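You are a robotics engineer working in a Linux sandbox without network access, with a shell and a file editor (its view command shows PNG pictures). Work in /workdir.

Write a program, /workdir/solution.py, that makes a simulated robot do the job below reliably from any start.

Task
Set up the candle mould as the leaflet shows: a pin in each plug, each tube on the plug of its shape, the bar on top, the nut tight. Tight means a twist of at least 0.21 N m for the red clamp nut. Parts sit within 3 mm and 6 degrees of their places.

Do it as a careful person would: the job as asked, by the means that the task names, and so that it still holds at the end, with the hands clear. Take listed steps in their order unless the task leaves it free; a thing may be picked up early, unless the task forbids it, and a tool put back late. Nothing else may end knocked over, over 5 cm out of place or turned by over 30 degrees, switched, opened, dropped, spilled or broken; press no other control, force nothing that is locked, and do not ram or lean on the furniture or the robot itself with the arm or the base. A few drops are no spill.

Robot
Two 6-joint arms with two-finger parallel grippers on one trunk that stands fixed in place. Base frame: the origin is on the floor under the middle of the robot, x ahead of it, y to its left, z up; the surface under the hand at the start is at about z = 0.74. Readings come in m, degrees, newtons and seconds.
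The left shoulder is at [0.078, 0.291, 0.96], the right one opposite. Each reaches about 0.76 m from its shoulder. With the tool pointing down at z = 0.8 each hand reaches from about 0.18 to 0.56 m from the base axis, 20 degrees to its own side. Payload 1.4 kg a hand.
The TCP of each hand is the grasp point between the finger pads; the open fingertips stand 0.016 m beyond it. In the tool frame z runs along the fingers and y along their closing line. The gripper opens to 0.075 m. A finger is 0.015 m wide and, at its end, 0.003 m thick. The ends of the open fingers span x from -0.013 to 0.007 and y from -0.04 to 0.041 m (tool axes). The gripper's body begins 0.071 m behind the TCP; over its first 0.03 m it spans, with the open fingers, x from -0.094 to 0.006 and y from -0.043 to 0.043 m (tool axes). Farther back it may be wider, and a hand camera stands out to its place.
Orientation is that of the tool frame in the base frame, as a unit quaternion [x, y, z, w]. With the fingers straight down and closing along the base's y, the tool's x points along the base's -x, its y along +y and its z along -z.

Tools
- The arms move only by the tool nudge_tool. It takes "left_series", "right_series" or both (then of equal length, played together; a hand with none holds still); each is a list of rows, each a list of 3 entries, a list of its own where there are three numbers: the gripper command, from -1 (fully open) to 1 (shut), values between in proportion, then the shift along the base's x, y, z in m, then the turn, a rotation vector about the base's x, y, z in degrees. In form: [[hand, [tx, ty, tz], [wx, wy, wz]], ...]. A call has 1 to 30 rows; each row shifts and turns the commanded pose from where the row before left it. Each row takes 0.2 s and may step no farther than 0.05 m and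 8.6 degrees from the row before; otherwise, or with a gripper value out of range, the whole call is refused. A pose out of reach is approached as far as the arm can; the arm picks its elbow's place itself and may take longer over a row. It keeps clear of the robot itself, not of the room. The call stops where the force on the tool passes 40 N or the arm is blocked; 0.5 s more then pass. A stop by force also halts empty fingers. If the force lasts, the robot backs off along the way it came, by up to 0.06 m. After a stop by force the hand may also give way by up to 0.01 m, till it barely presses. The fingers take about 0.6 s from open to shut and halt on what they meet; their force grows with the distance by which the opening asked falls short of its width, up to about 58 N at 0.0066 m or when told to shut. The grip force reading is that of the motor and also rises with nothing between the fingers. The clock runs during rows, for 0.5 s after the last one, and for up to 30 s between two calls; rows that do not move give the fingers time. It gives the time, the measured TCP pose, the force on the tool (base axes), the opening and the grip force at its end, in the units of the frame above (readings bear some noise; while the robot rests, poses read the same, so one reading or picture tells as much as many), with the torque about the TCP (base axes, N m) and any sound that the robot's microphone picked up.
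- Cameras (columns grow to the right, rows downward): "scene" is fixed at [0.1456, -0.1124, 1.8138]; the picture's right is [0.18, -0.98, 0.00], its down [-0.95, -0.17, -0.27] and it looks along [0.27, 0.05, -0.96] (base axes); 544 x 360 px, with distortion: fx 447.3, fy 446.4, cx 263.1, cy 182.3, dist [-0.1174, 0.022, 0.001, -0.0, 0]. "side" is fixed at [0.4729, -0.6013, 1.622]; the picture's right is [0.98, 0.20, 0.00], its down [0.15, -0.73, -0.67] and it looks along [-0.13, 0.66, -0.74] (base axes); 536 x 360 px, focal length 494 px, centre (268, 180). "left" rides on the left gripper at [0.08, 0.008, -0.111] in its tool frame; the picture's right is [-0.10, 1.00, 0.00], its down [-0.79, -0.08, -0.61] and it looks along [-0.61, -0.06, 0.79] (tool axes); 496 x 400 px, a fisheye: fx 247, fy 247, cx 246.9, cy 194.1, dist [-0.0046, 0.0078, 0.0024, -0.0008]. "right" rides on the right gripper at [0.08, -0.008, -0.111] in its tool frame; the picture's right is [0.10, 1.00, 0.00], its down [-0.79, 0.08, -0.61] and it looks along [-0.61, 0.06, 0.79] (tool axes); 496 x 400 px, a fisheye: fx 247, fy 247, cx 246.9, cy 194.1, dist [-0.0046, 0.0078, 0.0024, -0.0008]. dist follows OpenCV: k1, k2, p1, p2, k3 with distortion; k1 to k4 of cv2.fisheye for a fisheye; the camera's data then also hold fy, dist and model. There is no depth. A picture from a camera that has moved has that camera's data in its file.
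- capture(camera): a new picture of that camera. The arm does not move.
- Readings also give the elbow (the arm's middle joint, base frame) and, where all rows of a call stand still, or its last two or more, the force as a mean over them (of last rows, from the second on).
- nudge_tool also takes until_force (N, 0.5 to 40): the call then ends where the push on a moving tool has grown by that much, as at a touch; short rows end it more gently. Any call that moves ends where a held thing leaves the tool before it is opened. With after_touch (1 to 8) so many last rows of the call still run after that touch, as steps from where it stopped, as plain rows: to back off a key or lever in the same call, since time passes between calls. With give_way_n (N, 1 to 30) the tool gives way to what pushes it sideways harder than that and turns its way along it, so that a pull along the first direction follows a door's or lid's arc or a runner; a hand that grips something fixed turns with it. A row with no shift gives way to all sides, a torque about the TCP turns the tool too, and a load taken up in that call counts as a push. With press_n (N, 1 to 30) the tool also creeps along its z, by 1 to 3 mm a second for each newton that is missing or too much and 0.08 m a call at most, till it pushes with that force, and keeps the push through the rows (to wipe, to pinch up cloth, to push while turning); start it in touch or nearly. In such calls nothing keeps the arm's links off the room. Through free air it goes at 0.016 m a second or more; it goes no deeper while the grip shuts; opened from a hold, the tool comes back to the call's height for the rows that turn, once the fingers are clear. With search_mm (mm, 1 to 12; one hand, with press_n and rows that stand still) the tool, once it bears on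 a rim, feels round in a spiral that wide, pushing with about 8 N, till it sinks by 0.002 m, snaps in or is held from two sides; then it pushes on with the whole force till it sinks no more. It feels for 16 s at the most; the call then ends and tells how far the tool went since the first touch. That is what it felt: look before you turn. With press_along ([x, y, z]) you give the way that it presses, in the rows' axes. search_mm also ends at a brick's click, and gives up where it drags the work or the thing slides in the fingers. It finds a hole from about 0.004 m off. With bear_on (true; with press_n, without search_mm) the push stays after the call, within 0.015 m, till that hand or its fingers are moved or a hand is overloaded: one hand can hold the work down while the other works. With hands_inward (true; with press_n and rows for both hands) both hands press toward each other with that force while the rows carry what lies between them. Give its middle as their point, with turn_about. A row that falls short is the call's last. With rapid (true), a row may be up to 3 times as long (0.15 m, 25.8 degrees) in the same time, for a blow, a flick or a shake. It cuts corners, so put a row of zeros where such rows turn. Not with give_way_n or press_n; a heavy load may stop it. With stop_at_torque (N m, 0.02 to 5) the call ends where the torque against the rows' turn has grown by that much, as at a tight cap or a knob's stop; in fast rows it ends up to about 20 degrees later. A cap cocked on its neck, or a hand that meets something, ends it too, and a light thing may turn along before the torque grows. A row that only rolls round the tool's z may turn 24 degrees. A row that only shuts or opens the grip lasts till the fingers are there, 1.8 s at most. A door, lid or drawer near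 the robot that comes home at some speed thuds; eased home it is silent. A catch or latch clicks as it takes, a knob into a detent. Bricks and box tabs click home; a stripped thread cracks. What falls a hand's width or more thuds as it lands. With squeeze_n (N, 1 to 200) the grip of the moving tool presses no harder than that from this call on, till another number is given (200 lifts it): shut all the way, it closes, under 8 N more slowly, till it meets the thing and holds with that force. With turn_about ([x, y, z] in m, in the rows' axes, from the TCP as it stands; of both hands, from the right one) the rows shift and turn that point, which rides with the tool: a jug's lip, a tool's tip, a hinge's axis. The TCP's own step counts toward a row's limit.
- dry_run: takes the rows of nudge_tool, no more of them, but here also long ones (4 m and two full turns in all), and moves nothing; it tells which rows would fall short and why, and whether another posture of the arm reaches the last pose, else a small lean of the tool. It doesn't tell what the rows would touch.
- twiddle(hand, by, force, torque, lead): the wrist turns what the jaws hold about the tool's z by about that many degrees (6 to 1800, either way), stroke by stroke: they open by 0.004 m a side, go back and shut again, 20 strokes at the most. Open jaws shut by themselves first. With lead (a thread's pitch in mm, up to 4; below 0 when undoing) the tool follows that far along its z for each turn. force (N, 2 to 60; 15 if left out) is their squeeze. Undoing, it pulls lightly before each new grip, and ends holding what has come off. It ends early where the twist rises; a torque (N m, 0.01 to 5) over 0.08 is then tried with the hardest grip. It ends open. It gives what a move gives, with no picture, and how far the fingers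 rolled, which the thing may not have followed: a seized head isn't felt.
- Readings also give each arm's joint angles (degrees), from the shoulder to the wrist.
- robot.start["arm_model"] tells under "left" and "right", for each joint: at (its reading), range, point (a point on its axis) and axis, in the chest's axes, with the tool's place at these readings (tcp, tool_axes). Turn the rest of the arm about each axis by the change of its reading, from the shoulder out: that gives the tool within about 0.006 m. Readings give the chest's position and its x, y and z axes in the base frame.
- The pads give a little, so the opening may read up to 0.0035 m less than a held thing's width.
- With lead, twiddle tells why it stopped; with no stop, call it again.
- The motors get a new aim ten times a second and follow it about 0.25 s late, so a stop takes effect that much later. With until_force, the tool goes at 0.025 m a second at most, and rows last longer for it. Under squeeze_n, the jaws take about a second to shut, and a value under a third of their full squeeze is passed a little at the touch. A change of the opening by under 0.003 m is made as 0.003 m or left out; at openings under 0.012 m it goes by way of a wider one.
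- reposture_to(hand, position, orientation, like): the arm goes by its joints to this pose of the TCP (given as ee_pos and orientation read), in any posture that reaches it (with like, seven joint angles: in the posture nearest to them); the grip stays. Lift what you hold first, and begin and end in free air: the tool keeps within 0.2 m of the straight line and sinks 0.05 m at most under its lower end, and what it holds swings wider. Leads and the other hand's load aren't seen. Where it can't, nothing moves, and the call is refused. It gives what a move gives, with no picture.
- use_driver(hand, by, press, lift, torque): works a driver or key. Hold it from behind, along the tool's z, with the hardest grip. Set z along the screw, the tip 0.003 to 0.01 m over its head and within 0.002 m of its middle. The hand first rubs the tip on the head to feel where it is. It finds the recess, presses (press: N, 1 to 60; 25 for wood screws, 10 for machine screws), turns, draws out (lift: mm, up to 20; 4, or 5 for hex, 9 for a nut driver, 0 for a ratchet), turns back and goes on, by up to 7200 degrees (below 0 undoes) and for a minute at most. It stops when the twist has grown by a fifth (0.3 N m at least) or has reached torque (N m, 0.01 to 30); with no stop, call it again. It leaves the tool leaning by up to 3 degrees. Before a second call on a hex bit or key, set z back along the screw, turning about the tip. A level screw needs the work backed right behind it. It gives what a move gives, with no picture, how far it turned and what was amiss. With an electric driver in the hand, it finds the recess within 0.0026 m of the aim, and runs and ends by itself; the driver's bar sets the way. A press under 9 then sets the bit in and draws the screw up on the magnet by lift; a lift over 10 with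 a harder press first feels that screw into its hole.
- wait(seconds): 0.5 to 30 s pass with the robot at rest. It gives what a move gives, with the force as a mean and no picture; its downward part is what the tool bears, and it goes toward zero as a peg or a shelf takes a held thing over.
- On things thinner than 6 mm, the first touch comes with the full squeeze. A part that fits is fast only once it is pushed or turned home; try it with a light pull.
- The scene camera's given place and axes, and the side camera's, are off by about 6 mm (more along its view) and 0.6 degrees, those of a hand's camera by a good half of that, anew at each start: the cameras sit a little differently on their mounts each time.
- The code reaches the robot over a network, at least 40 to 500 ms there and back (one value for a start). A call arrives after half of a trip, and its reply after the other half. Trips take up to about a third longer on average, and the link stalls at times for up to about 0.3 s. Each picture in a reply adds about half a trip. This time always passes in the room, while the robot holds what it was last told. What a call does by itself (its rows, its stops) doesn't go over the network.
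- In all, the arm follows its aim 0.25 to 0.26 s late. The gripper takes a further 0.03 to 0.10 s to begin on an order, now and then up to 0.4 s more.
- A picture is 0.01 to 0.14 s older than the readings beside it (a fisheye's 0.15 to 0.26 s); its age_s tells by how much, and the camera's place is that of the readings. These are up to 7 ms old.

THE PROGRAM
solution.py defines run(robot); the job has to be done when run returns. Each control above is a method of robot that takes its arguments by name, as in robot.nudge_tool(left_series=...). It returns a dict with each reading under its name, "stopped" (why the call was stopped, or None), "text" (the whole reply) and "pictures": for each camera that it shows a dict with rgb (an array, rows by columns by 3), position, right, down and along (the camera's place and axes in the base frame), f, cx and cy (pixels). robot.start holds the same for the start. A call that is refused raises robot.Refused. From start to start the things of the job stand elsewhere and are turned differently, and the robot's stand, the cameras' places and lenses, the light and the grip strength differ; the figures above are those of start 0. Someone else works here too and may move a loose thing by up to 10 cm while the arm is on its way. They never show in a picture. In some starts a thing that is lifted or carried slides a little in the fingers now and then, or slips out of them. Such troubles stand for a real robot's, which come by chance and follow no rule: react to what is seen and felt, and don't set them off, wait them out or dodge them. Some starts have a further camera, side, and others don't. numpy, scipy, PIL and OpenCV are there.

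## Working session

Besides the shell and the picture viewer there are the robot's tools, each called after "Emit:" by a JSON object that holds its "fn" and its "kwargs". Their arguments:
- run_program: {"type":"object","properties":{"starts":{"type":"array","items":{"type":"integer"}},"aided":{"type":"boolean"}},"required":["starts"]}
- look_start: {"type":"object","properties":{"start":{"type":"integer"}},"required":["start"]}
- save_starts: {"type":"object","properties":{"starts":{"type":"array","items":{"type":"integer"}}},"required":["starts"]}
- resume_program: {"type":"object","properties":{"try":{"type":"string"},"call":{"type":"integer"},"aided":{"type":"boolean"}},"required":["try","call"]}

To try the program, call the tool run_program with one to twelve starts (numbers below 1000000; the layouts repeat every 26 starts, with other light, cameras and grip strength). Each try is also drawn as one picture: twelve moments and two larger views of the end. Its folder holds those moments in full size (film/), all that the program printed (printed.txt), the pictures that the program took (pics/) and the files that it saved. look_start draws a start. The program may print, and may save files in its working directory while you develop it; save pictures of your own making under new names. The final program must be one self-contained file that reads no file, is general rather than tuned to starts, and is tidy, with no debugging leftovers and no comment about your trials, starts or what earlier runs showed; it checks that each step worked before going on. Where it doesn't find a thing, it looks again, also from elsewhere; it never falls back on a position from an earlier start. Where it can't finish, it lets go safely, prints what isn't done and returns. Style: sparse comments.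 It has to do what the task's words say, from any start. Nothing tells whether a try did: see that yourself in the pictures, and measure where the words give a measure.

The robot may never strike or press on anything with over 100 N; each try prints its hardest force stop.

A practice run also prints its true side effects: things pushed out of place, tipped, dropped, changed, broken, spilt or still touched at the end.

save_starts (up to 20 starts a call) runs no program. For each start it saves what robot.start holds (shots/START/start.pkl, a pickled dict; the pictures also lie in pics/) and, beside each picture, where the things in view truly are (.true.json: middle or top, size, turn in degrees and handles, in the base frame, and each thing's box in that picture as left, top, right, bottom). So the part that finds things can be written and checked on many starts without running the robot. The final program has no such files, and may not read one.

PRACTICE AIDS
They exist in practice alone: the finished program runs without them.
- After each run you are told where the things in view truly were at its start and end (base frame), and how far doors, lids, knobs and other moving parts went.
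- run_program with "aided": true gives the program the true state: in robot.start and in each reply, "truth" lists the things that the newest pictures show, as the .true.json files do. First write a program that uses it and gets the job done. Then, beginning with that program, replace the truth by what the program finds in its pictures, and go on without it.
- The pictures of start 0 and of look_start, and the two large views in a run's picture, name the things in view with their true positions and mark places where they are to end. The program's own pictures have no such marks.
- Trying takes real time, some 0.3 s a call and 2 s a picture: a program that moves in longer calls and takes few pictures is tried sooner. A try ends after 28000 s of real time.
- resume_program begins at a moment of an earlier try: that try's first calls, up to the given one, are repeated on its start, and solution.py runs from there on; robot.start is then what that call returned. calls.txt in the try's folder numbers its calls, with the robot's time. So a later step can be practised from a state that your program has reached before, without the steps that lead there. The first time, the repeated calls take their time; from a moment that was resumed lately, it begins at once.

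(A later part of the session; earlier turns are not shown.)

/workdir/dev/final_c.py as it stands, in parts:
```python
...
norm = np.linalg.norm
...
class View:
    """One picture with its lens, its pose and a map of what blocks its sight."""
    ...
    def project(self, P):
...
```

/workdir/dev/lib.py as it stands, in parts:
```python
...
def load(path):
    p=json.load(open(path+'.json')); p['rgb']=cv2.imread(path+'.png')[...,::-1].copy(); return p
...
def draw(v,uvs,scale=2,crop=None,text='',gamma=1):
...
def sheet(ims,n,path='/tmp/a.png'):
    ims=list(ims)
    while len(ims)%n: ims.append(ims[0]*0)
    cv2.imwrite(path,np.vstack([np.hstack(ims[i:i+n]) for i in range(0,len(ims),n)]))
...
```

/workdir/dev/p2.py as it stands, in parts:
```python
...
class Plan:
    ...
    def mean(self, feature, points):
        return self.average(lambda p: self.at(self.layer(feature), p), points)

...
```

View /tmp/a.png

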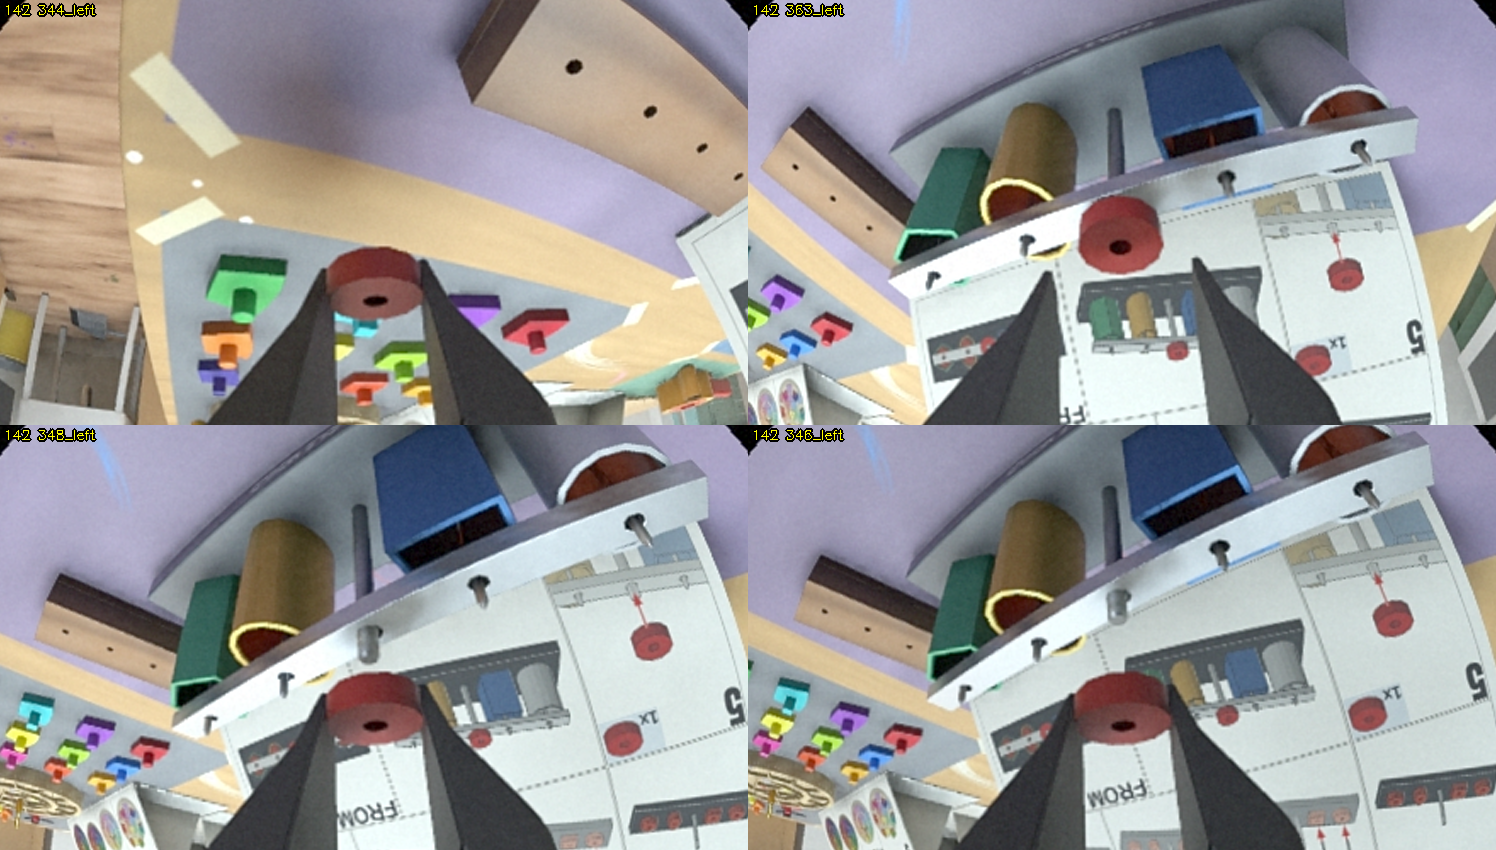

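Emit:
{"fn": "run_program", "kwargs": {"starts": [150,151,152,153,154,155,156,157,158,159,162,163]}}

```text
start 150: the program ran to its end; ended at 1117 s after 504 calls; force stops 0; side effects: none; picture: runs/041_start150/film.png
truly, at the start (base frame, m): wick pin middle [0.407, -0.247, 0.793], turned -92.0 degrees; wick pin middle [0.443, -0.248, 0.793], turned -92.0 degrees; wick pin middle [0.479, -0.249, 0.793], turned -92.0 degrees; wick pin middle [0.515, -0.25, 0.793], turned -92.0 degrees; round mould tube middle [0.574, 0.228, 0.775], turned -86.0 degrees; square mould tube middle [0.498, 0.186, 0.775], turned -43.0 degrees; oval mould tube middle [0.618, 0.024, 0.775], turned 121.0 degrees; hexagonal mould tube middle [0.385, 0.214, 0.775], turned -94.0 degrees; wick bar middle [0.406, -0.061, 0.745], turned -66.0 degrees; red clamp nut middle [0.615, -0.069, 0.747], turned 13.0 degrees; wick pin block middle [0.46, -0.247, 0.753], turned -92.0 degrees; green ring tile middle [0.399, -0.389, 0.754], turned -98.0 degrees; teal ring tile middle [0.473, -0.389, 0.754], turned -86.0 degrees; candle mould base middle [0.53, -0.005, 0.796], turned -90.0 degrees; violet ring tile middle [0.547, -0.389, 0.754], turned -90.0 degrees; orange ring tile middle [0.399, -0.477, 0.754], turned -82.0 degrees
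truly, at the end (base frame, m): wick pin middle [0.531, -0.105, 0.805], turned -61.0 degrees; wick pin middle [0.531, -0.049, 0.805], turned -73.0 degrees; wick pin middle [0.53, 0.038, 0.805], turned -79.0 degrees; wick pin middle [0.53, 0.095, 0.805], turned -73.0 degrees; round mould tube middle [0.53, 0.095, 0.795], turned -147.0 degrees; square mould tube middle [0.531, 0.039, 0.795], turned -90.0 degrees; oval mould tube middle [0.53, -0.049, 0.795], turned 92.0 degrees; hexagonal mould tube middle [0.53, -0.105, 0.795], turned -90.0 degrees; wick bar middle [0.53, -0.004, 0.835], turned 90.0 degrees; red clamp nut middle [0.53, -0.005, 0.847], turned 40.0 degrees; orange ring tile middle [0.399, -0.477, 0.754], turned -82.0 degrees; indigo ring tile middle [0.399, -0.565, 0.754], turned -82.0 degrees; green ring tile middle [0.399, -0.389, 0.754], turned -98.0 degrees; yellow ring tile middle [0.473, -0.477, 0.754], turned -98.0 degrees; magenta ring tile middle [0.473, -0.565, 0.754], turned -98.0 degrees; teal ring tile middle [0.473, -0.389, 0.754], turned -86.0 degrees
Trying again, as the nut slipped out of the fingers.
The mould is set up, and the nut took a twist of 0.53 N m.

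start 151: the program ran to its end; ended at 1038 s after 454 calls; force stops 0; side effects: none; picture: runs/041_start151/film.png
truly, at the start (base frame, m): wick pin middle [0.465, -0.245, 0.793], turned -78.0 degrees; wick pin middle [0.5, -0.238, 0.793], turned -78.0 degrees; wick pin middle [0.535, -0.23, 0.793], turned -78.0 degrees; wick pin middle [0.57, -0.223, 0.793], turned -78.0 degrees; round mould tube middle [0.405, 0.239, 0.775], turned 59.0 degrees; square mould tube middle [0.328, 0.236, 0.775], turned 41.0 degrees; oval mould tube middle [0.564, 0.063, 0.775], turned -173.0 degrees; hexagonal mould tube middle [0.537, 0.236, 0.775], turned 119.0 degrees; wick bar middle [0.371, 0.041, 0.745], turned -86.0 degrees; red clamp nut middle [0.328, -0.158, 0.747], turned -25.0 degrees; orange ring tile middle [0.349, -0.477, 0.754], turned -82.0 degrees; green ring tile middle [0.349, -0.389, 0.754], turned -98.0 degrees; indigo ring tile middle [0.349, -0.565, 0.754], turned -82.0 degrees; yellow ring tile middle [0.423, -0.477, 0.754], turned -98.0 degrees; teal ring tile middle [0.423, -0.389, 0.754], turned -86.0 degrees; candle mould base middle [0.48, -0.005, 0.796], turned -90.0 degrees
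truly, at the end (base frame, m): wick pin middle [0.481, 0.096, 0.805], turned -43.0 degrees; wick pin middle [0.481, 0.039, 0.805], turned -75.0 degrees; wick pin middle [0.481, -0.049, 0.805], turned -78.0 degrees; wick pin middle [0.481, -0.105, 0.805], turned -60.0 degrees; round mould tube middle [0.48, 0.095, 0.795], turned -17.0 degrees; square mould tube middle [0.481, 0.039, 0.795], turned 0.0 degrees; oval mould tube middle [0.48, -0.049, 0.795], turned -92.0 degrees; hexagonal mould tube middle [0.48, -0.105, 0.795], turned 90.0 degrees; wick bar middle [0.481, -0.005, 0.835], turned -90.0 degrees; red clamp nut middle [0.48, -0.005, 0.847], turned -15.0 degrees; orange ring tile middle [0.349, -0.477, 0.754], turned -82.0 degrees; indigo ring tile middle [0.349, -0.565, 0.754], turned -82.0 degrees; green ring tile middle [0.349, -0.389, 0.754], turned -98.0 degrees; yellow ring tile middle [0.423, -0.477, 0.754], turned -98.0 degrees; magenta ring tile middle [0.423, -0.565, 0.754], turned -98.0 degrees; teal ring tile middle [0.423, -0.389, 0.754], turned -86.0 degrees
The mould is set up, and the nut took a twist of 0.42 N m.

start 152: the program ran to its end; ended at 1078 s after 496 calls; force stops 0; side effects: none; picture: runs/041_start152/film.png
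truly, at the start (base frame, m): wick pin middle [0.46, -0.153, 0.793], turned -89.0 degrees; wick pin middle [0.496, -0.152, 0.793], turned -89.0 degrees; wick pin middle [0.532, -0.152, 0.793], turned -89.0 degrees; wick pin middle [0.568, -0.151, 0.793], turned -89.0 degrees; round mould tube middle [0.551, 0.289, 0.775], turned -77.0 degrees; square mould tube middle [0.401, 0.234, 0.775], turned 32.0 degrees; oval mould tube middle [0.564, 0.105, 0.775], turned -171.0 degrees; hexagonal mould tube middle [0.319, 0.269, 0.775], turned 178.0 degrees; wick bar middle [0.365, -0.031, 0.745], turned 112.0 degrees; red clamp nut middle [0.513, -0.222, 0.747], turned 11.0 degrees; orange ring tile middle [0.349, -0.427, 0.754], turned -82.0 degrees; indigo ring tile middle [0.349, -0.515, 0.754], turned -82.0 degrees; green ring tile middle [0.349, -0.339, 0.754], turned -98.0 degrees; yellow ring tile middle [0.423, -0.427, 0.754], turned -98.0 degrees; magenta ring tile middle [0.423, -0.515, 0.754], turned -98.0 degrees; teal ring tile middle [0.423, -0.339, 0.754], turned -86.0 degrees
truly, at the end (base frame, m): wick pin middle [0.481, 0.0, 0.805], turned -62.0 degrees; wick pin middle [0.48, 0.088, 0.805], turned -74.0 degrees; wick pin middle [0.48, 0.145, 0.805], turned -76.0 degrees; round mould tube middle [0.48, 0.145, 0.795], turned -166.0 degrees; square mould tube middle [0.48, 0.089, 0.795], turned -90.0 degrees; oval mould tube middle [0.48, 0.001, 0.795], turned 90.0 degrees; hexagonal mould tube middle [0.48, -0.055, 0.795], turned 150.0 degrees; wick bar middle [0.481, 0.044, 0.835], turned 90.0 degrees; red clamp nut middle [0.48, 0.045, 0.847], turned 54.0 degrees; indigo ring tile middle [0.349, -0.515, 0.754], turned -82.0 degrees; orange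 ring tile middle [0.349, -0.427, 0.754], turned -82.0 degrees; magenta ring tile middle [0.423, -0.515, 0.754], turned -98.0 degrees; green ring tile middle [0.349, -0.339, 0.754], turned -98.0 degrees; yellow ring tile middle [0.423, -0.427, 0.754], turned -98.0 degrees; teal ring tile middle [0.423, -0.339, 0.754], turned -86.0 degrees; vermilion ring tile middle [0.497, -0.515, 0.754], turned -94.0 degrees
The mould is set up, and the nut took a twist of 0.39 N m.

start 153: the program ran to its end; ended at 1057 s after 476 calls; force stops 0; side effects: none; picture: runs/041_start153/film.png
truly, at the start (base frame, m): wick pin middle [0.403, -0.189, 0.793], turned -100.0 degrees; wick pin middle [0.438, -0.196, 0.793], turned -100.0 degrees; wick pin middle [0.474, -0.202, 0.793], turned -100.0 degrees; wick pin middle [0.509, -0.208, 0.793], turned -100.0 degrees; round mould tube middle [0.517, 0.182, 0.775], turned -53.0 degrees; square mould tube middle [0.377, 0.271, 0.775], turned 122.0 degrees; oval mould tube middle [0.617, -0.026, 0.775], turned -5.0 degrees; hexagonal mould tube middle [0.486, 0.265, 0.775], turned 21.0 degrees; wick bar middle [0.397, 0.058, 0.745], turned -76.0 degrees; red clamp nut middle [0.463, -0.298, 0.747], turned 33.0 degrees; wick pin block middle [0.455, -0.197, 0.753], turned -100.0 degrees; green ring tile middle [0.399, -0.389, 0.754], turned -98.0 degrees; candle mould base middle [0.53, -0.005, 0.796], turned -90.0 degrees; teal ring tile middle [0.473, -0.389, 0.754], turned -86.0 degrees; orange ring tile middle [0.399, -0.477, 0.754], turned -82.0 degrees; violet ring tile middle [0.547, -0.389, 0.754], turned -90.0 degrees
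truly, at the end (base frame, m): wick pin middle [0.53, -0.05, 0.805], turned -75.0 degrees; wick pin middle [0.531, 0.038, 0.805], turned -85.0 degrees; wick pin middle [0.529, 0.094, 0.805], turned -88.0 degrees; round mould tube middle [0.53, 0.095, 0.795], turned -83.0 degrees; square mould tube middle [0.53, 0.039, 0.795], turned 90.0 degrees; oval mould tube middle [0.53, -0.049, 0.795], turned 89.0 degrees; hexagonal mould tube middle [0.53, -0.106, 0.795], turned -30.0 degrees; wick bar middle [0.53, -0.005, 0.835], turned -90.0 degrees; red clamp nut middle [0.53, -0.005, 0.847], turned 70.0 degrees; orange ring tile middle [0.399, -0.477, 0.754], turned -82.0 degrees; indigo ring tile middle [0.399, -0.565, 0.754], turned -82.0 degrees; green ring tile middle [0.399, -0.389, 0.754], turned -98.0 degrees; yellow ring tile middle [0.473, -0.477, 0.754], turned -98.0 degrees; magenta ring tile middle [0.473, -0.565, 0.754], turned -98.0 degrees; teal ring tile middle [0.473, -0.389, 0.754], turned -86.0 degrees
The mould is set up, and the nut took a twist of 0.36 N m.

start 154: the program ran to its end; ended at 1067 s after 444 calls; force stops 0; side effects: none; picture: runs/041_start154/film.png
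truly, at the start (base frame, m): wick pin middle [0.458, -0.128, 0.793], turned -88.0 degrees; wick pin middle [0.494, -0.127, 0.793], turned -88.0 degrees; wick pin middle [0.53, -0.126, 0.793], turned -88.0 degrees; wick pin middle [0.566, -0.124, 0.793], turned -88.0 degrees; round mould tube middle [0.511, 0.287, 0.775], turned 73.0 degrees; square mould tube middle [0.437, 0.356, 0.775], turned -103.0 degrees; oval mould tube middle [0.577, 0.36, 0.775], turned 101.0 degrees; hexagonal mould tube middle [0.426, 0.26, 0.775], turned 20.0 degrees; wick bar middle [0.407, 0.048, 0.745], turned 84.0 degrees; red clamp nut middle [0.391, -0.192, 0.747], turned 51.0 degrees; indigo ring tile middle [0.399, -0.465, 0.754], turned -82.0 degrees; orange ring tile middle [0.399, -0.377, 0.754], turned -82.0 degrees; green ring tile middle [0.399, -0.289, 0.754], turned -98.0 degrees; magenta ring tile middle [0.473, -0.465, 0.754], turned -98.0 degrees; yellow ring tile middle [0.473, -0.377, 0.754], turned -98.0 degrees; teal ring tile middle [0.473, -0.289, 0.754], turned -86.0 degrees
truly, at the end (base frame, m): wick pin middle [0.529, 0.195, 0.805], turned -59.0 degrees; wick pin middle [0.529, 0.14, 0.805], turned -80.0 degrees; wick pin middle [0.529, 0.051, 0.805], turned -61.0 degrees; wick pin middle [0.531, -0.006, 0.805], turned -90.0 degrees; round mould tube middle [0.53, 0.195, 0.795], turned 13.0 degrees; square mould tube middle [0.53, 0.139, 0.795], turned 180.0 degrees; oval mould tube middle [0.53, 0.051, 0.795], turned 90.0 degrees; hexagonal mould tube middle [0.53, -0.005, 0.795], turned 30.0 degrees; wick bar middle [0.53, 0.095, 0.835], turned -90.0 degrees; red clamp nut middle [0.53, 0.095, 0.847], turned 80.0 degrees; indigo ring tile middle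 [0.399, -0.465, 0.754], turned -82.0 degrees; orange ring tile middle [0.399, -0.377, 0.754], turned -82.0 degrees; magenta ring tile middle [0.473, -0.465, 0.754], turned -98.0 degrees; green ring tile middle [0.399, -0.289, 0.754], turned -98.0 degrees; yellow ring tile middle [0.473, -0.377, 0.754], turned -98.0 degrees
The mould is set up, and the nut took a twist of 0.40 N m.

start 155: the program ran to its end; ended at 990 s after 447 calls; force stops 0; side effects: none; picture: runs/041_start155/film.png
truly, at the start (base frame, m): wick pin middle [0.374, -0.23, 0.793], turned -104.0 degrees; wick pin middle [0.409, -0.238, 0.793], turned -104.0 degrees; wick pin middle [0.443, -0.247, 0.793], turned -104.0 degrees; wick pin middle [0.478, -0.256, 0.793], turned -104.0 degrees; round mould tube middle [0.315, 0.281, 0.775], turned -137.0 degrees; square mould tube middle [0.684, 0.276, 0.775], turned -84.0 degrees; oval mould tube middle [0.457, 0.192, 0.775], turned 100.0 degrees; hexagonal mould tube middle [0.533, 0.257, 0.775], turned 67.0 degrees; wick bar middle [0.354, 0.013, 0.745], turned -83.0 degrees; red clamp nut middle [0.384, -0.161, 0.747], turned -126.0 degrees; wick pin block middle [0.426, -0.241, 0.753], turned -104.0 degrees; candle mould base middle [0.48, -0.005, 0.796], turned -90.0 degrees; green ring tile middle [0.349, -0.389, 0.754], turned -98.0 degrees; teal ring tile middle [0.423, -0.389, 0.754], turned -86.0 degrees; leaflet middle [0.68, -0.055, 0.873], turned -88.0 degrees; violet ring tile middle [0.497, -0.389, 0.754], turned -90.0 degrees
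truly, at the end (base frame, m): wick pin middle [0.481, 0.095, 0.805], turned -45.0 degrees; wick pin middle [0.481, 0.039, 0.805], turned -73.0 degrees; wick pin middle [0.48, -0.05, 0.805], turned -78.0 degrees; wick pin middle [0.479, -0.106, 0.805], turned -61.0 degrees; round mould tube middle [0.48, 0.095, 0.795], turned 147.0 degrees; square mould tube middle [0.48, 0.039, 0.795], turned 180.0 degrees; oval mould tube middle [0.48, -0.048, 0.795], turned 91.0 degrees; hexagonal mould tube middle [0.48, -0.105, 0.795], turned 30.0 degrees; wick bar middle [0.48, -0.005, 0.835], turned -90.0 degrees; red clamp nut middle [0.48, -0.005, 0.847], turned -130.0 degrees; orange ring tile middle [0.349, -0.477, 0.754], turned -82.0 degrees; indigo ring tile middle [0.349, -0.565, 0.754], turned -82.0 degrees; green ring tile middle [0.349, -0.389, 0.754], turned -98.0 degrees; yellow ring tile middle [0.423, -0.477, 0.754], turned -98.0 degrees; magenta ring tile middle [0.423, -0.565, 0.754], turned -98.0 degrees; teal ring tile middle [0.423, -0.389, 0.754], turned -86.0 degrees
The mould is set up, and the nut took a twist of 0.43 N m.

start 156: the program ran to its end; ended at 962 s after 446 calls; force stops 0; side effects: none; picture: runs/041_start156/film.png
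truly, at the start (base frame, m): wick pin middle [0.395, -0.145, 0.793], turned -57.0 degrees; wick pin middle [0.425, -0.126, 0.793], turned -57.0 degrees; wick pin middle [0.455, -0.106, 0.793], turned -57.0 degrees; wick pin middle [0.485, -0.087, 0.793], turned -57.0 degrees; round mould tube middle [0.568, 0.186, 0.775], turned 140.0 degrees; square mould tube middle [0.353, 0.316, 0.775], turned 22.0 degrees; oval mould tube middle [0.565, 0.085, 0.775], turned -101.0 degrees; hexagonal mould tube middle [0.517, 0.406, 0.775], turned 115.0 degrees; wick bar middle [0.331, 0.132, 0.745], turned 83.0 degrees; red clamp nut middle [0.558, -0.028, 0.747], turned -121.0 degrees; indigo ring tile middle [0.349, -0.415, 0.754], turned -82.0 degrees; orange ring tile middle [0.349, -0.327, 0.754], turned -82.0 degrees; magenta ring tile middle [0.423, -0.415, 0.754], turned -98.0 degrees; candle mould base middle [0.48, 0.145, 0.796], turned -90.0 degrees; yellow ring tile middle [0.423, -0.327, 0.754], turned -98.0 degrees; green ring tile middle [0.349, -0.239, 0.754], turned -98.0 degrees
truly, at the end (base frame, m): wick pin middle [0.481, 0.244, 0.805], turned -19.0 degrees; wick pin middle [0.481, 0.188, 0.805], turned -32.0 degrees; wick pin middle [0.479, 0.101, 0.805], turned -16.0 degrees; round mould tube middle [0.48, 0.244, 0.795], turned 65.0 degrees; square mould tube middle [0.48, 0.188, 0.795], turned -90.0 degrees; oval mould tube middle [0.48, 0.1, 0.795], turned -90.0 degrees; hexagonal mould tube middle [0.48, 0.045, 0.795], turned 30.0 degrees; wick bar middle [0.479, 0.144, 0.835], turned 90.0 degrees; red clamp nut middle [0.48, 0.144, 0.847], turned 174.0 degrees; indigo ring tile middle [0.349, -0.415, 0.754], turned -82.0 degrees; orange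 ring tile middle [0.349, -0.327, 0.754], turned -82.0 degrees; magenta ring tile middle [0.423, -0.415, 0.754], turned -98.0 degrees; yellow ring tile middle [0.423, -0.327, 0.754], turned -98.0 degrees; vermilion ring tile middle [0.497, -0.415, 0.754], turned -94.0 degrees; green ring tile middle [0.349, -0.239, 0.754], turned -98.0 degrees
The mould is set up, and the nut took a twist of 0.44 N m.

start 157: the program ran to its end; ended at 942 s after 422 calls; force stops 0; side effects: none; picture: runs/041_start157/film.png
truly, at the start (base frame, m): wick pin middle [0.406, -0.287, 0.793], turned -97.0 degrees; wick pin middle [0.442, -0.291, 0.793], turned -97.0 degrees; wick pin middle [0.478, -0.295, 0.793], turned -97.0 degrees; wick pin middle [0.514, -0.299, 0.793], turned -97.0 degrees; round mould tube middle [0.6, 0.209, 0.775], turned -155.0 degrees; square mould tube middle [0.518, 0.173, 0.775], turned 175.0 degrees; oval mould tube middle [0.39, 0.217, 0.775], turned 42.0 degrees; hexagonal mould tube middle [0.573, 0.089, 0.775], turned -1.0 degrees; wick bar middle [0.358, -0.043, 0.745], turned -78.0 degrees; red clamp nut middle [0.324, -0.246, 0.747], turned -68.0 degrees; candle mould base middle [0.48, -0.055, 0.796], turned -90.0 degrees; wick pin block middle [0.459, -0.291, 0.753], turned -97.0 degrees; green ring tile middle [0.349, -0.439, 0.754], turned -98.0 degrees; teal ring tile middle [0.423, -0.439, 0.754], turned -86.0 degrees; violet ring tile middle [0.497, -0.439, 0.754], turned -90.0 degrees; leaflet middle [0.711, -0.055, 0.873], turned -90.0 degrees
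truly, at the end (base frame, m): wick pin middle [0.481, -0.154, 0.805], turned -70.0 degrees; wick pin middle [0.481, -0.098, 0.805], turned -75.0 degrees; wick pin middle [0.48, -0.011, 0.805], turned -76.0 degrees; wick pin middle [0.48, 0.045, 0.805], turned -75.0 degrees; round mould tube middle [0.48, 0.045, 0.795], turned 145.0 degrees; square mould tube middle [0.48, -0.011, 0.795], turned 90.0 degrees; oval mould tube middle [0.48, -0.099, 0.795], turned 89.0 degrees; hexagonal mould tube middle [0.48, -0.155, 0.795], turned -30.0 degrees; wick bar middle [0.481, -0.054, 0.835], turned -90.0 degrees; red clamp nut middle [0.48, -0.055, 0.847], turned -14.0 degrees; orange ring tile middle [0.349, -0.527, 0.754], turned -82.0 degrees; green ring tile middle [0.349, -0.439, 0.754], turned -98.0 degrees; indigo ring tile middle [0.349, -0.615, 0.754], turned -82.0 degrees; yellow ring tile middle [0.423, -0.527, 0.754], turned -98.0 degrees; teal ring tile middle [0.423, -0.439, 0.754], turned -86.0 degrees; magenta ring tile middle [0.423, -0.615, 0.754], turned -98.0 degrees
The mould is set up, and the nut took a twist of 0.45 N m.

start 158: the program ran to its end; ended at 1019 s after 444 calls; force stops 0; side effects: none; picture: runs/041_start158/film.png
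truly, at the start (base frame, m): wick pin middle [0.38, -0.137, 0.793], turned -91.0 degrees; wick pin middle [0.416, -0.138, 0.793], turned -91.0 degrees; wick pin middle [0.452, -0.139, 0.793], turned -91.0 degrees; wick pin middle [0.488, -0.14, 0.793], turned -91.0 degrees; round mould tube middle [0.436, 0.225, 0.775], turned -139.0 degrees; square mould tube middle [0.642, 0.305, 0.775], turned 155.0 degrees; oval mould tube middle [0.561, 0.245, 0.775], turned -8.0 degrees; hexagonal mould tube middle [0.485, 0.305, 0.775], turned -118.0 degrees; wick bar middle [0.374, 0.048, 0.745], turned 98.0 degrees; red clamp nut middle [0.607, -0.093, 0.747], turned -137.0 degrees; orange ring tile middle [0.399, -0.427, 0.754], turned -82.0 degrees; indigo ring tile middle [0.399, -0.515, 0.754], turned -82.0 degrees; green ring tile middle [0.399, -0.339, 0.754], turned -98.0 degrees; yellow ring tile middle [0.473, -0.427, 0.754], turned -98.0 degrees; magenta ring tile middle [0.473, -0.515, 0.754], turned -98.0 degrees; teal ring tile middle [0.473, -0.339, 0.754], turned -86.0 degrees
truly, at the end (base frame, m): wick pin middle [0.53, 0.147, 0.805], turned -75.0 degrees; wick pin middle [0.531, 0.09, 0.805], turned -73.0 degrees; wick pin middle [0.53, 0.003, 0.805], turned -75.0 degrees; wick pin middle [0.53, -0.055, 0.805], turned -61.0 degrees; round mould tube middle [0.53, 0.146, 0.795], turned 161.0 degrees; square mould tube middle [0.53, 0.09, 0.795], turned 90.0 degrees; oval mould tube middle [0.53, 0.002, 0.795], turned 90.0 degrees; hexagonal mould tube middle [0.53, -0.054, 0.795], turned -150.0 degrees; wick bar middle [0.53, 0.046, 0.835], turned -89.0 degrees; red clamp nut middle [0.53, 0.046, 0.847], turned -127.0 degrees; indigo ring tile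 middle [0.399, -0.515, 0.754], turned -82.0 degrees; orange ring tile middle [0.399, -0.427, 0.754], turned -82.0 degrees; green ring tile middle [0.399, -0.339, 0.754], turned -98.0 degrees; magenta ring tile middle [0.473, -0.515, 0.754], turned -98.0 degrees; yellow ring tile middle [0.473, -0.427, 0.754], turned -98.0 degrees; teal ring tile middle [0.473, -0.339, 0.754], turned -86.0 degrees
The mould is set up, and the nut took a twist of 0.36 N m.

start 159: the program ran to its end; ended at 1137 s after 447 calls; force stops 0; side effects: none; picture: runs/041_start159/film.png
truly, at the start (base frame, m): wick pin middle [0.44, -0.191, 0.793], turned -96.0 degrees; wick pin middle [0.476, -0.195, 0.793], turned -96.0 degrees; wick pin middle [0.512, -0.198, 0.793], turned -96.0 degrees; wick pin middle [0.548, -0.202, 0.793], turned -96.0 degrees; round mould tube middle [0.472, 0.197, 0.775], turned -5.0 degrees; square mould tube middle [0.542, 0.207, 0.775], turned -42.0 degrees; oval mould tube middle [0.619, 0.004, 0.775], turned 122.0 degrees; hexagonal mould tube middle [0.384, 0.259, 0.775], turned -27.0 degrees; wick bar middle [0.374, -0.087, 0.745], turned -98.0 degrees; red clamp nut middle [0.477, -0.28, 0.747], turned -178.0 degrees; orange ring tile middle [0.399, -0.477, 0.754], turned -82.0 degrees; indigo ring tile middle [0.399, -0.565, 0.754], turned -82.0 degrees; green ring tile middle [0.399, -0.389, 0.754], turned -98.0 degrees; yellow ring tile middle [0.473, -0.477, 0.754], turned -98.0 degrees; candle mould base middle [0.53, -0.005, 0.796], turned -90.0 degrees; magenta ring tile middle [0.473, -0.565, 0.754], turned -98.0 degrees
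truly, at the end (base frame, m): wick pin middle [0.53, 0.095, 0.805], turned -46.0 degrees; wick pin middle [0.53, 0.038, 0.805], turned -75.0 degrees; wick pin middle [0.53, -0.05, 0.805], turned -78.0 degrees; wick pin middle [0.53, -0.104, 0.805], turned -90.0 degrees; round mould tube middle [0.53, 0.095, 0.795], turned -79.0 degrees; square mould tube middle [0.53, 0.039, 0.795], turned 0.0 degrees; oval mould tube middle [0.53, -0.049, 0.795], turned 92.0 degrees; hexagonal mould tube middle [0.53, -0.105, 0.795], turned -30.0 degrees; wick bar middle [0.53, -0.005, 0.835], turned 90.0 degrees; red clamp nut middle [0.53, -0.005, 0.847], turned -142.0 degrees; orange ring tile middle [0.399, -0.477, 0.754], turned -82.0 degrees; indigo ring tile middle [0.399, -0.565, 0.754], turned -82.0 degrees; green ring tile middle [0.399, -0.389, 0.754], turned -98.0 degrees; yellow ring tile middle [0.473, -0.477, 0.754], turned -98.0 degrees; magenta ring tile middle [0.473, -0.565, 0.754], turned -98.0 degrees; teal ring tile middle [0.473, -0.389, 0.754], turned -86.0 degrees
The mould is set up, and the nut took a twist of 0.42 N m.

start 162: the program ran to its end; ended at 942 s after 437 calls; force stops 0; side effects: none; picture: runs/041_start162/film.png
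truly, at the start (base frame, m): wick pin middle [0.397, -0.196, 0.793], turned -73.0 degrees; wick pin middle [0.431, -0.185, 0.793], turned -73.0 degrees; wick pin middle [0.466, -0.175, 0.793], turned -73.0 degrees; wick pin middle [0.5, -0.164, 0.793], turned -73.0 degrees; round mould tube middle [0.351, 0.289, 0.775], turned 129.0 degrees; square mould tube middle [0.597, 0.311, 0.775], turned -159.0 degrees; oval mould tube middle [0.358, 0.221, 0.775], turned 87.0 degrees; hexagonal mould tube middle [0.454, 0.245, 0.775], turned -25.0 degrees; wick bar middle [0.395, 0.036, 0.745], turned -90.0 degrees; red clamp nut middle [0.325, 0.135, 0.747], turned 92.0 degrees; orange ring tile middle [0.349, -0.427, 0.754], turned -82.0 degrees; indigo ring tile middle [0.349, -0.515, 0.754], turned -82.0 degrees; green ring tile middle [0.349, -0.339, 0.754], turned -98.0 degrees; yellow ring tile middle [0.423, -0.427, 0.754], turned -98.0 degrees; magenta ring tile middle [0.423, -0.515, 0.754], turned -98.0 degrees; teal ring tile middle [0.423, -0.339, 0.754], turned -86.0 degrees
truly, at the end (base frame, m): wick pin middle [0.48, 0.147, 0.805], turned -48.0 degrees; wick pin middle [0.48, 0.091, 0.805], turned -75.0 degrees; wick pin middle [0.48, -0.053, 0.805], turned -60.0 degrees; round mould tube middle [0.48, 0.146, 0.795], turned 38.0 degrees; square mould tube middle [0.48, 0.089, 0.795], turned 90.0 degrees; oval mould tube middle [0.48, 0.001, 0.795], turned 90.0 degrees; hexagonal mould tube middle [0.48, -0.054, 0.795], turned -90.0 degrees; wick bar middle [0.48, 0.046, 0.835], turned -90.0 degrees; red clamp nut middle [0.48, 0.046, 0.847], turned 34.0 degrees; indigo ring tile middle [0.349, -0.515, 0.754], turned -82.0 degrees; orange ring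 tile middle [0.349, -0.427, 0.754], turned -82.0 degrees; magenta ring tile middle [0.423, -0.515, 0.754], turned -98.0 degrees; green ring tile middle [0.349, -0.339, 0.754], turned -98.0 degrees; yellow ring tile middle [0.423, -0.427, 0.754], turned -98.0 degrees; teal ring tile middle [0.423, -0.339, 0.754], turned -86.0 degrees; vermilion ring tile middle [0.497, -0.515, 0.754], turned -94.0 degrees
The mould is set up, and the nut took a twist of 0.38 N m.

start 163: the program ran to its end; ended at 842 s after 404 calls; force stops 0; side effects: none; picture: runs/041_start163/film.png
truly, at the start (base frame, m): wick pin middle [0.403, -0.18, 0.793], turned -110.0 degrees; wick pin middle [0.437, -0.193, 0.793], turned -110.0 degrees; wick pin middle [0.47, -0.205, 0.793], turned -110.0 degrees; wick pin middle [0.504, -0.218, 0.793], turned -110.0 degrees; round mould tube middle [0.564, 0.079, 0.775], turned 177.0 degrees; square mould tube middle [0.385, 0.258, 0.775], turned -17.0 degrees; oval mould tube middle [0.678, 0.303, 0.775], turned -87.0 degrees; hexagonal mould tube middle [0.509, 0.267, 0.775], turned 140.0 degrees; wick bar middle [0.384, -0.004, 0.745], turned -82.0 degrees; red clamp nut middle [0.568, 0.002, 0.747], turned 162.0 degrees; orange ring tile middle [0.349, -0.427, 0.754], turned -82.0 degrees; indigo ring tile middle [0.349, -0.515, 0.754], turned -82.0 degrees; green ring tile middle [0.349, -0.339, 0.754], turned -98.0 degrees; yellow ring tile middle [0.423, -0.427, 0.754], turned -98.0 degrees; magenta ring tile middle [0.423, -0.515, 0.754], turned -98.0 degrees; teal ring tile middle [0.423, -0.339, 0.754], turned -86.0 degrees
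truly, at the end (base frame, m): wick pin middle [0.481, -0.056, 0.805], turned -60.0 degrees; wick pin middle [0.48, 0.0, 0.805], turned -63.0 degrees; wick pin middle [0.48, 0.088, 0.805], turned -90.0 degrees; wick pin middle [0.481, 0.144, 0.805], turned -90.0 degrees; round mould tube middle [0.48, 0.145, 0.795], turned 102.0 degrees; square mould tube middle [0.48, 0.089, 0.795], turned -90.0 degrees; oval mould tube middle [0.48, 0.001, 0.795], turned -90.0 degrees; hexagonal mould tube middle [0.48, -0.055, 0.795], turned 90.0 degrees; wick bar middle [0.481, 0.045, 0.835], turned -90.0 degrees; red clamp nut middle [0.48, 0.045, 0.847], turned -159.0 degrees; indigo ring tile middle [0.349, -0.515, 0.754], turned -82.0 degrees; orange ring tile middle [0.349, -0.427, 0.754], turned -82.0 degrees; magenta ring tile middle [0.423, -0.515, 0.754], turned -98.0 degrees; green ring tile middle [0.349, -0.339, 0.754], turned -98.0 degrees; yellow ring tile middle [0.423, -0.427, 0.754], turned -98.0 degrees; teal ring tile middle [0.423, -0.339, 0.754], turned -86.0 degrees
The mould is set up, and the nut took a twist of 0.49 N m.
```

```bash
cd /workdir/dev
cat > ends.py <<'EOF'
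"""ends.py RUN:x,y ...: the two late hand views that show all four bar holes best"""
from lib import *
ims=[]
for a in sys.argv[1:]:
    run,xy=a.split(':'); x,y=map(float,xy.split(','))
    fs=[f[:-4] for f in sorted(glob.glob(f'/workdir/runs/{run}/pics/*.png')) if 'scene' not in f and 'side' not in f][-7:]
    best=[]
    for f in fs:
        v=View(load(f)); P=np.array([(x,y+k,.845) for k in (-.1,-.044,.044,.1)]); uv=v.project(P)
        hid=((abs(uv[:,0]-247)<90)&(uv[:,1]>165)).sum()
        best.append((min(uv[:,1].min(),30)-100*hid-900*norm(P.mean(0)-v.eye),f,v,uv))
    for _,f,v,uv in sorted(best,key=lambda b:-b[0])[:2]:
        ims.append(draw(v,[],1.7,(247,130,440,250),f'{run} '+f.split('/')[-1],.75))
sheet(ims,2)
EOF
python3 ends.py 041_start152:.48,.045 041_start153:.53,-.005 041_start156:.48,.145 041_start162:.48,.045
```

```text
(no output)
```

View /tmp/a.png

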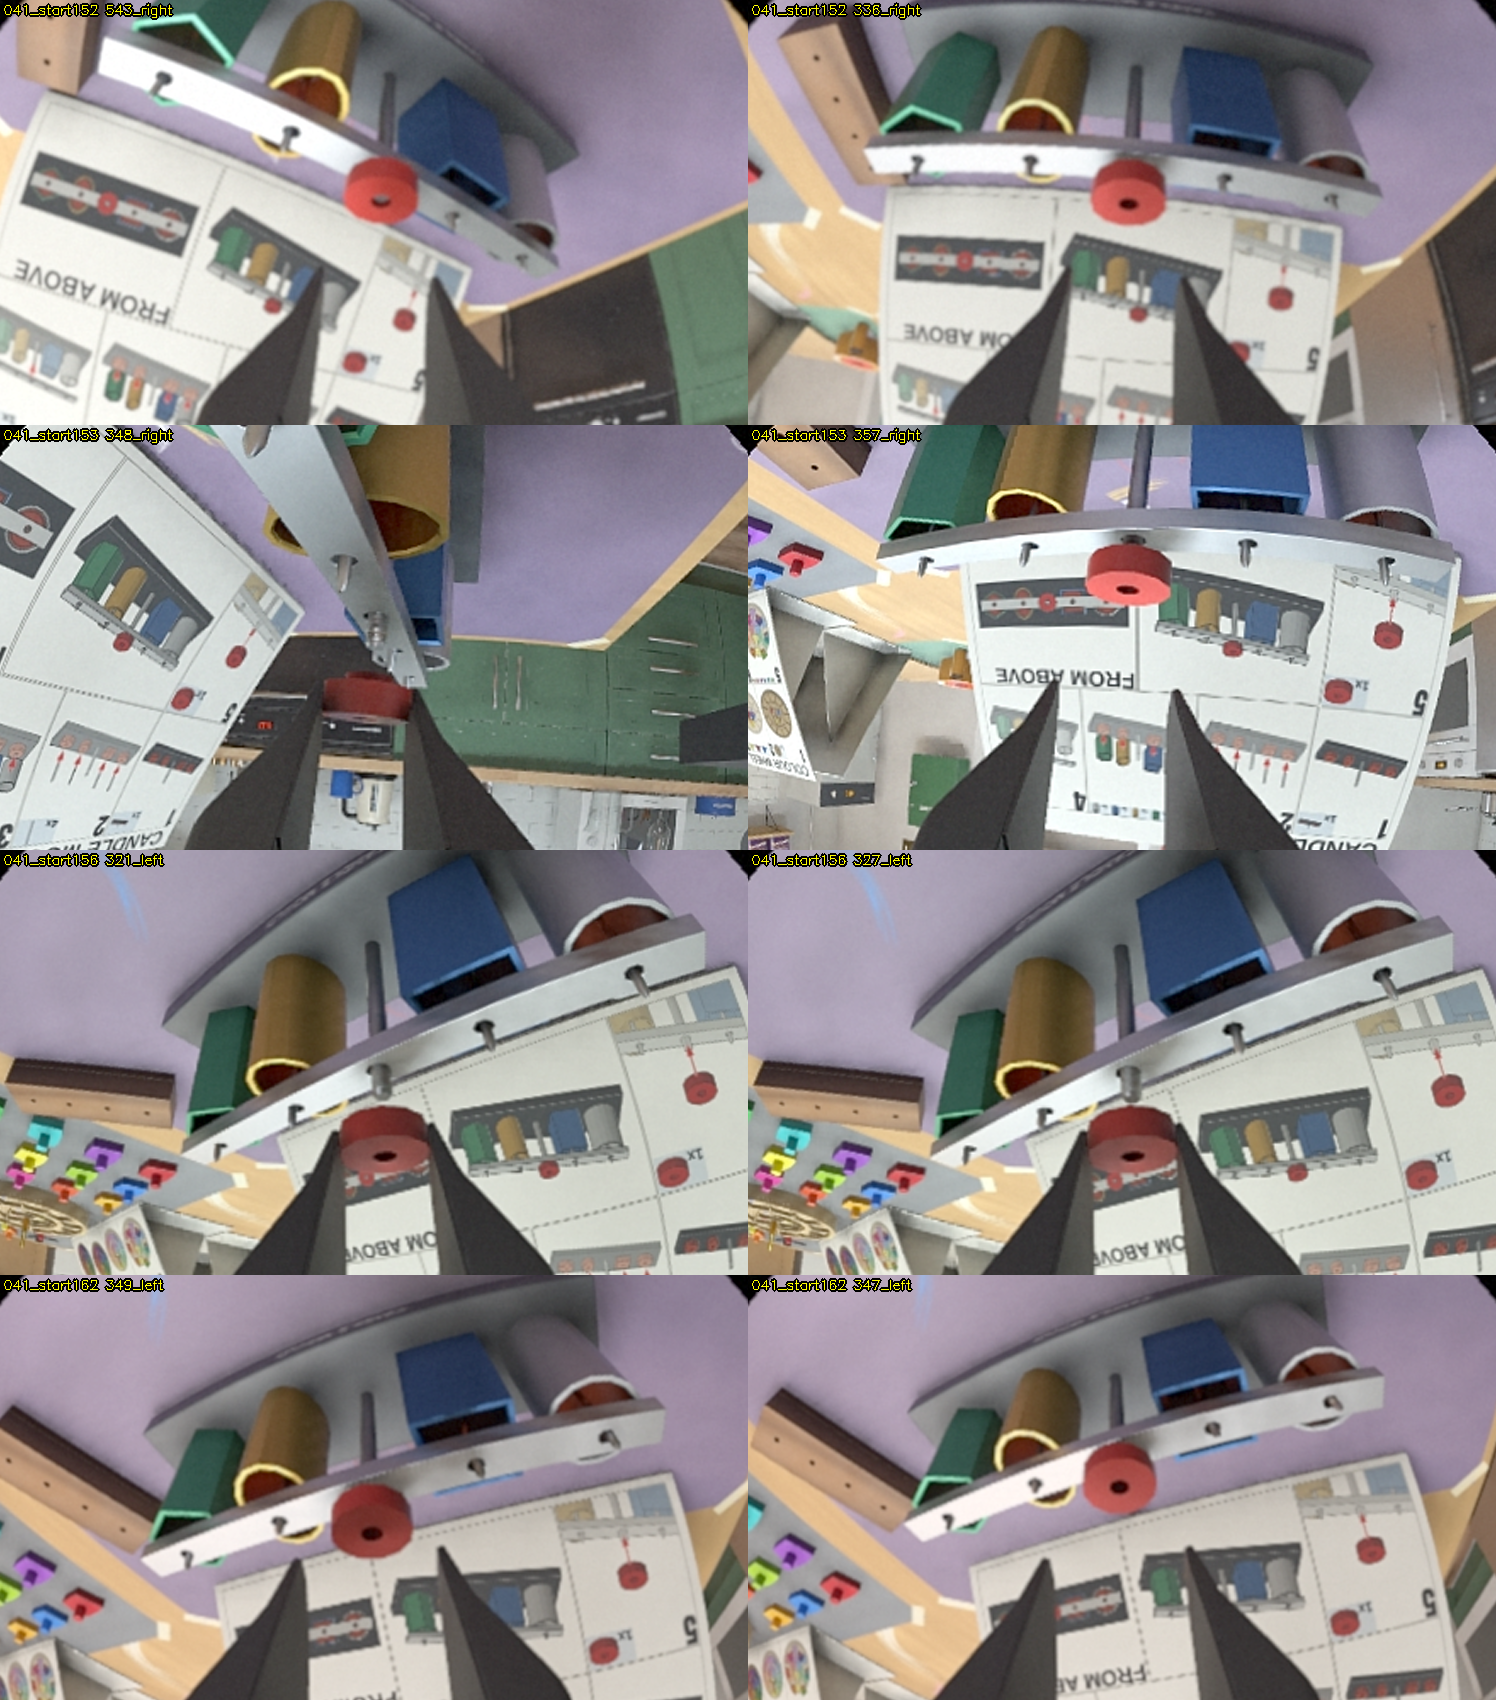

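```bash
cd /workdir/dev; ls ../runs/041_start150/pics/*.png | xargs -n1 basename | tail -32 | tr '\n' ' '; echo; python3 - <<'EOF'
import glob,json
for s in (130,137,138):
    th=[t for f in glob.glob(f'/workdir/shots/{s%26}/pics/*.true.json') for t in json.load(open(f))['things'] if 'mould base' in t['name']]
    print(s, th[0]['centre'] if th else None)
EOF
cat seq.py
```

```text
297_left.png 299_left.png 301_left.png 312_left.png 313_scene.png 319_right.png 321_right.png 323_right.png 328_right.png 330_right.png 332_right.png 342_right.png 343_scene.png 346_right.png 348_right.png 353_right.png 357_right.png 361_right.png 364_right.png 377_right.png 388_right.png 389_scene.png 393_right.png 395_right.png 397_right.png 401_right.png 403_right.png 405_right.png 415_right.png 418_right.png 420_right.png 550_right.png 
130 [0.48, 0.145, 0.796]
137 [0.48, 0.045, 0.796]
138 None
import sys,glob,cv2,numpy as np
ims=[]
for a in sys.argv[1:]:
    s,ns=a.split(':')
    for n in ns.split(','):
        f=glob.glob(f'/workdir/runs/037_start{s}/pics/{int(n):03d}_*.png')[0]
        im=cv2.imread(f); im=im[:300,:496] if 'scene' not in f else im[20:320,24:520]
        im=(255*(im/255.)**.75).astype(np.uint8); im=cv2.resize(im,None,fx=.8,fy=.8,interpolation=cv2.INTER_AREA)
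        cv2.putText(im,f'{s} {n}',(5,232),0,.55,(0,255,255),2); ims.append(im)
while len(ims)%4: ims.append(0*ims[0])
cv2.imwrite('/tmp/a.png',np.vstack([np.hstack(ims[i:i+4]) for i in range(0,len(ims),4)]))
```

```bash
cd /workdir/dev; sed -i 's/037_start{s}/{s}/' seq.py; python3 seq.py 041_start150:319,321,323,328,330,332,342,343,346,348,353,357,361,364,377,388,389,393,397,550; cp /tmp/a.png /tmp/b.png; python3 - <<'EOF'
import glob,json
print([ (t['name'],t['centre']) for f in glob.glob('/workdir/shots/8/pics/*.true.json') for t in json.load(open(f))['things'] if 'leaflet' in t['name'] or 'base' in t['name'] or 'green ring' in t['name']])
EOF
```

```text
[('green ring tile', [0.349, -0.389, 0.754]), ('green ring tile', [0.349, -0.389, 0.754]), ('green ring tile', [0.349, -0.389, 0.754]), ('green ring tile', [0.349, -0.389, 0.754])]
```

View /tmp/b.png

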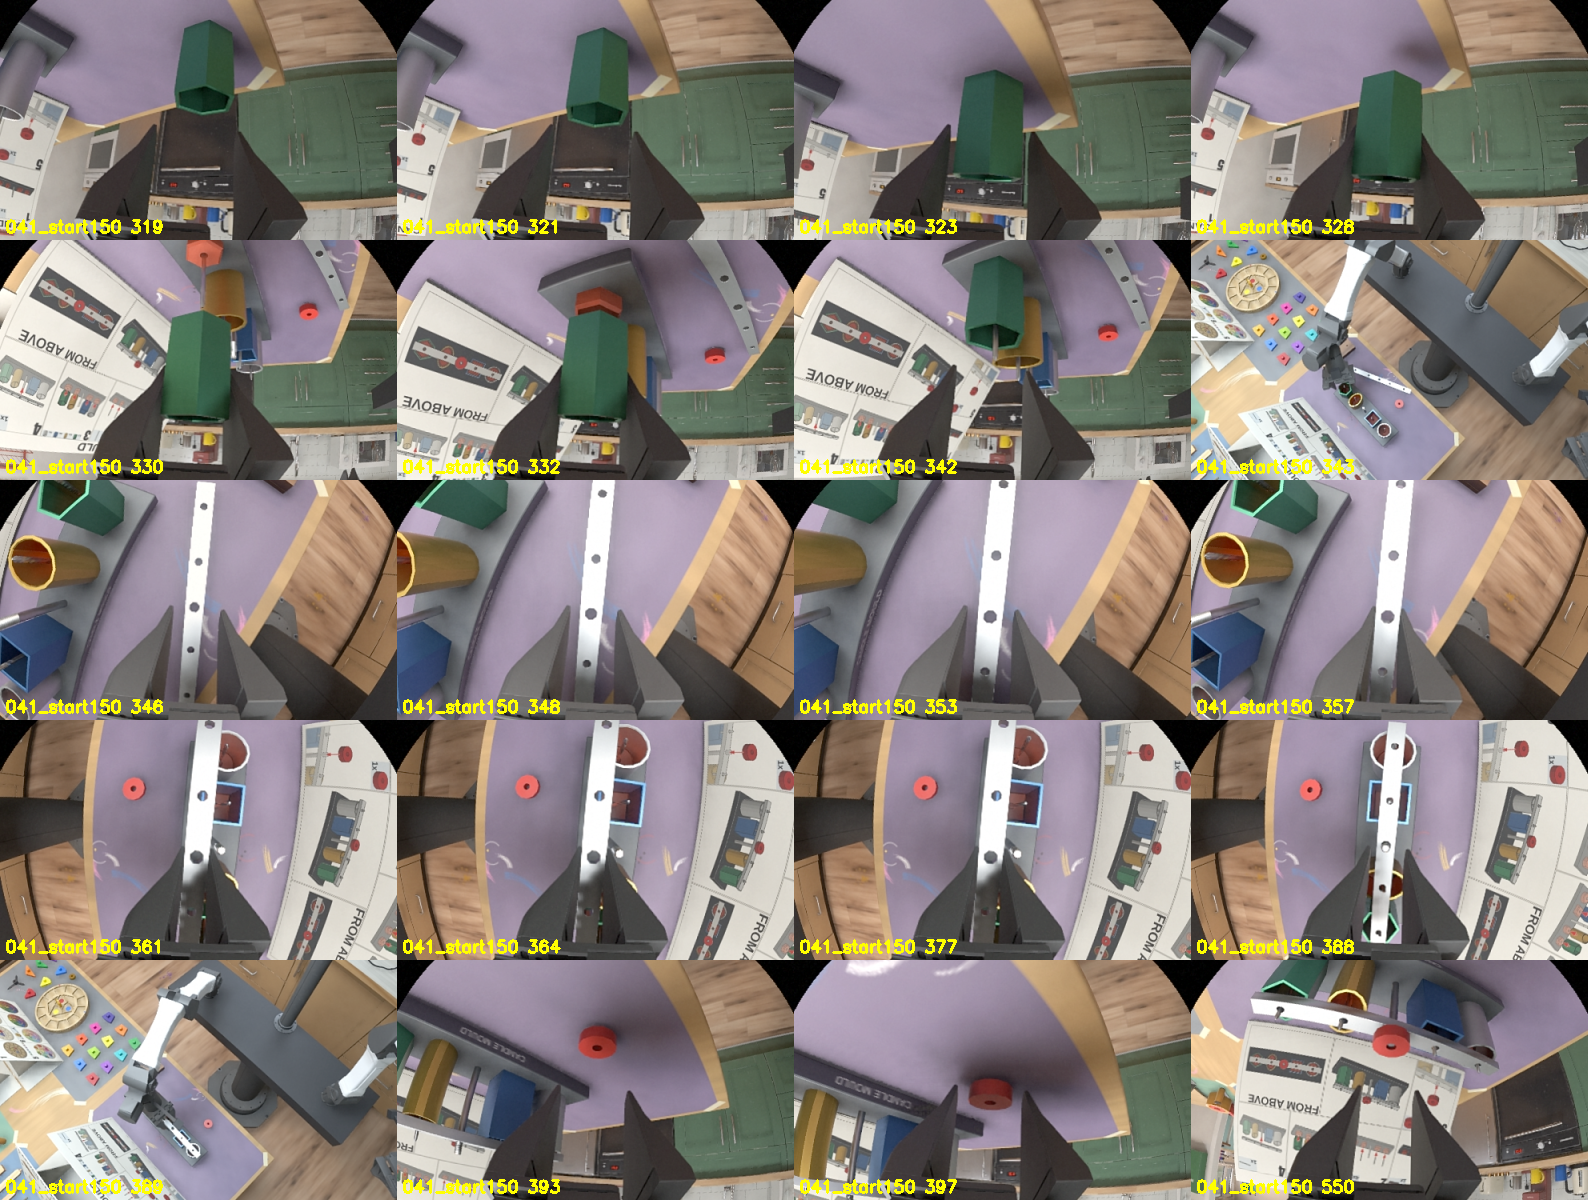

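```bash
cd /workdir/dev; N=$(ls ../runs/041_start150/pics/*.png | xargs -n1 basename | grep -v side | awk -F_ '$1+0>35 && $1+0<135 {printf "%d,", $1}' | sed 's/,$//'); echo $N; python3 seq.py 041_start150:$(echo $N | cut -d, -f1-20); cp /tmp/a.png /tmp/b.png; python3 ends.py 038_start130:.48,.145 038_start137:.48,.045 038_start138:.48,-.005; python3 -c "
import cv2;i=cv2.imread('/tmp/a.png');cv2.imwrite('/tmp/a.png',cv2.resize(i,None,fx=.85,fy=.85,interpolation=cv2.INTER_AREA))"
```

```text
38,40,41,45,50,52,60,66,70,71,76,78,80,85,88,95,99,101,104,110,113,121,122,125,127,131
```

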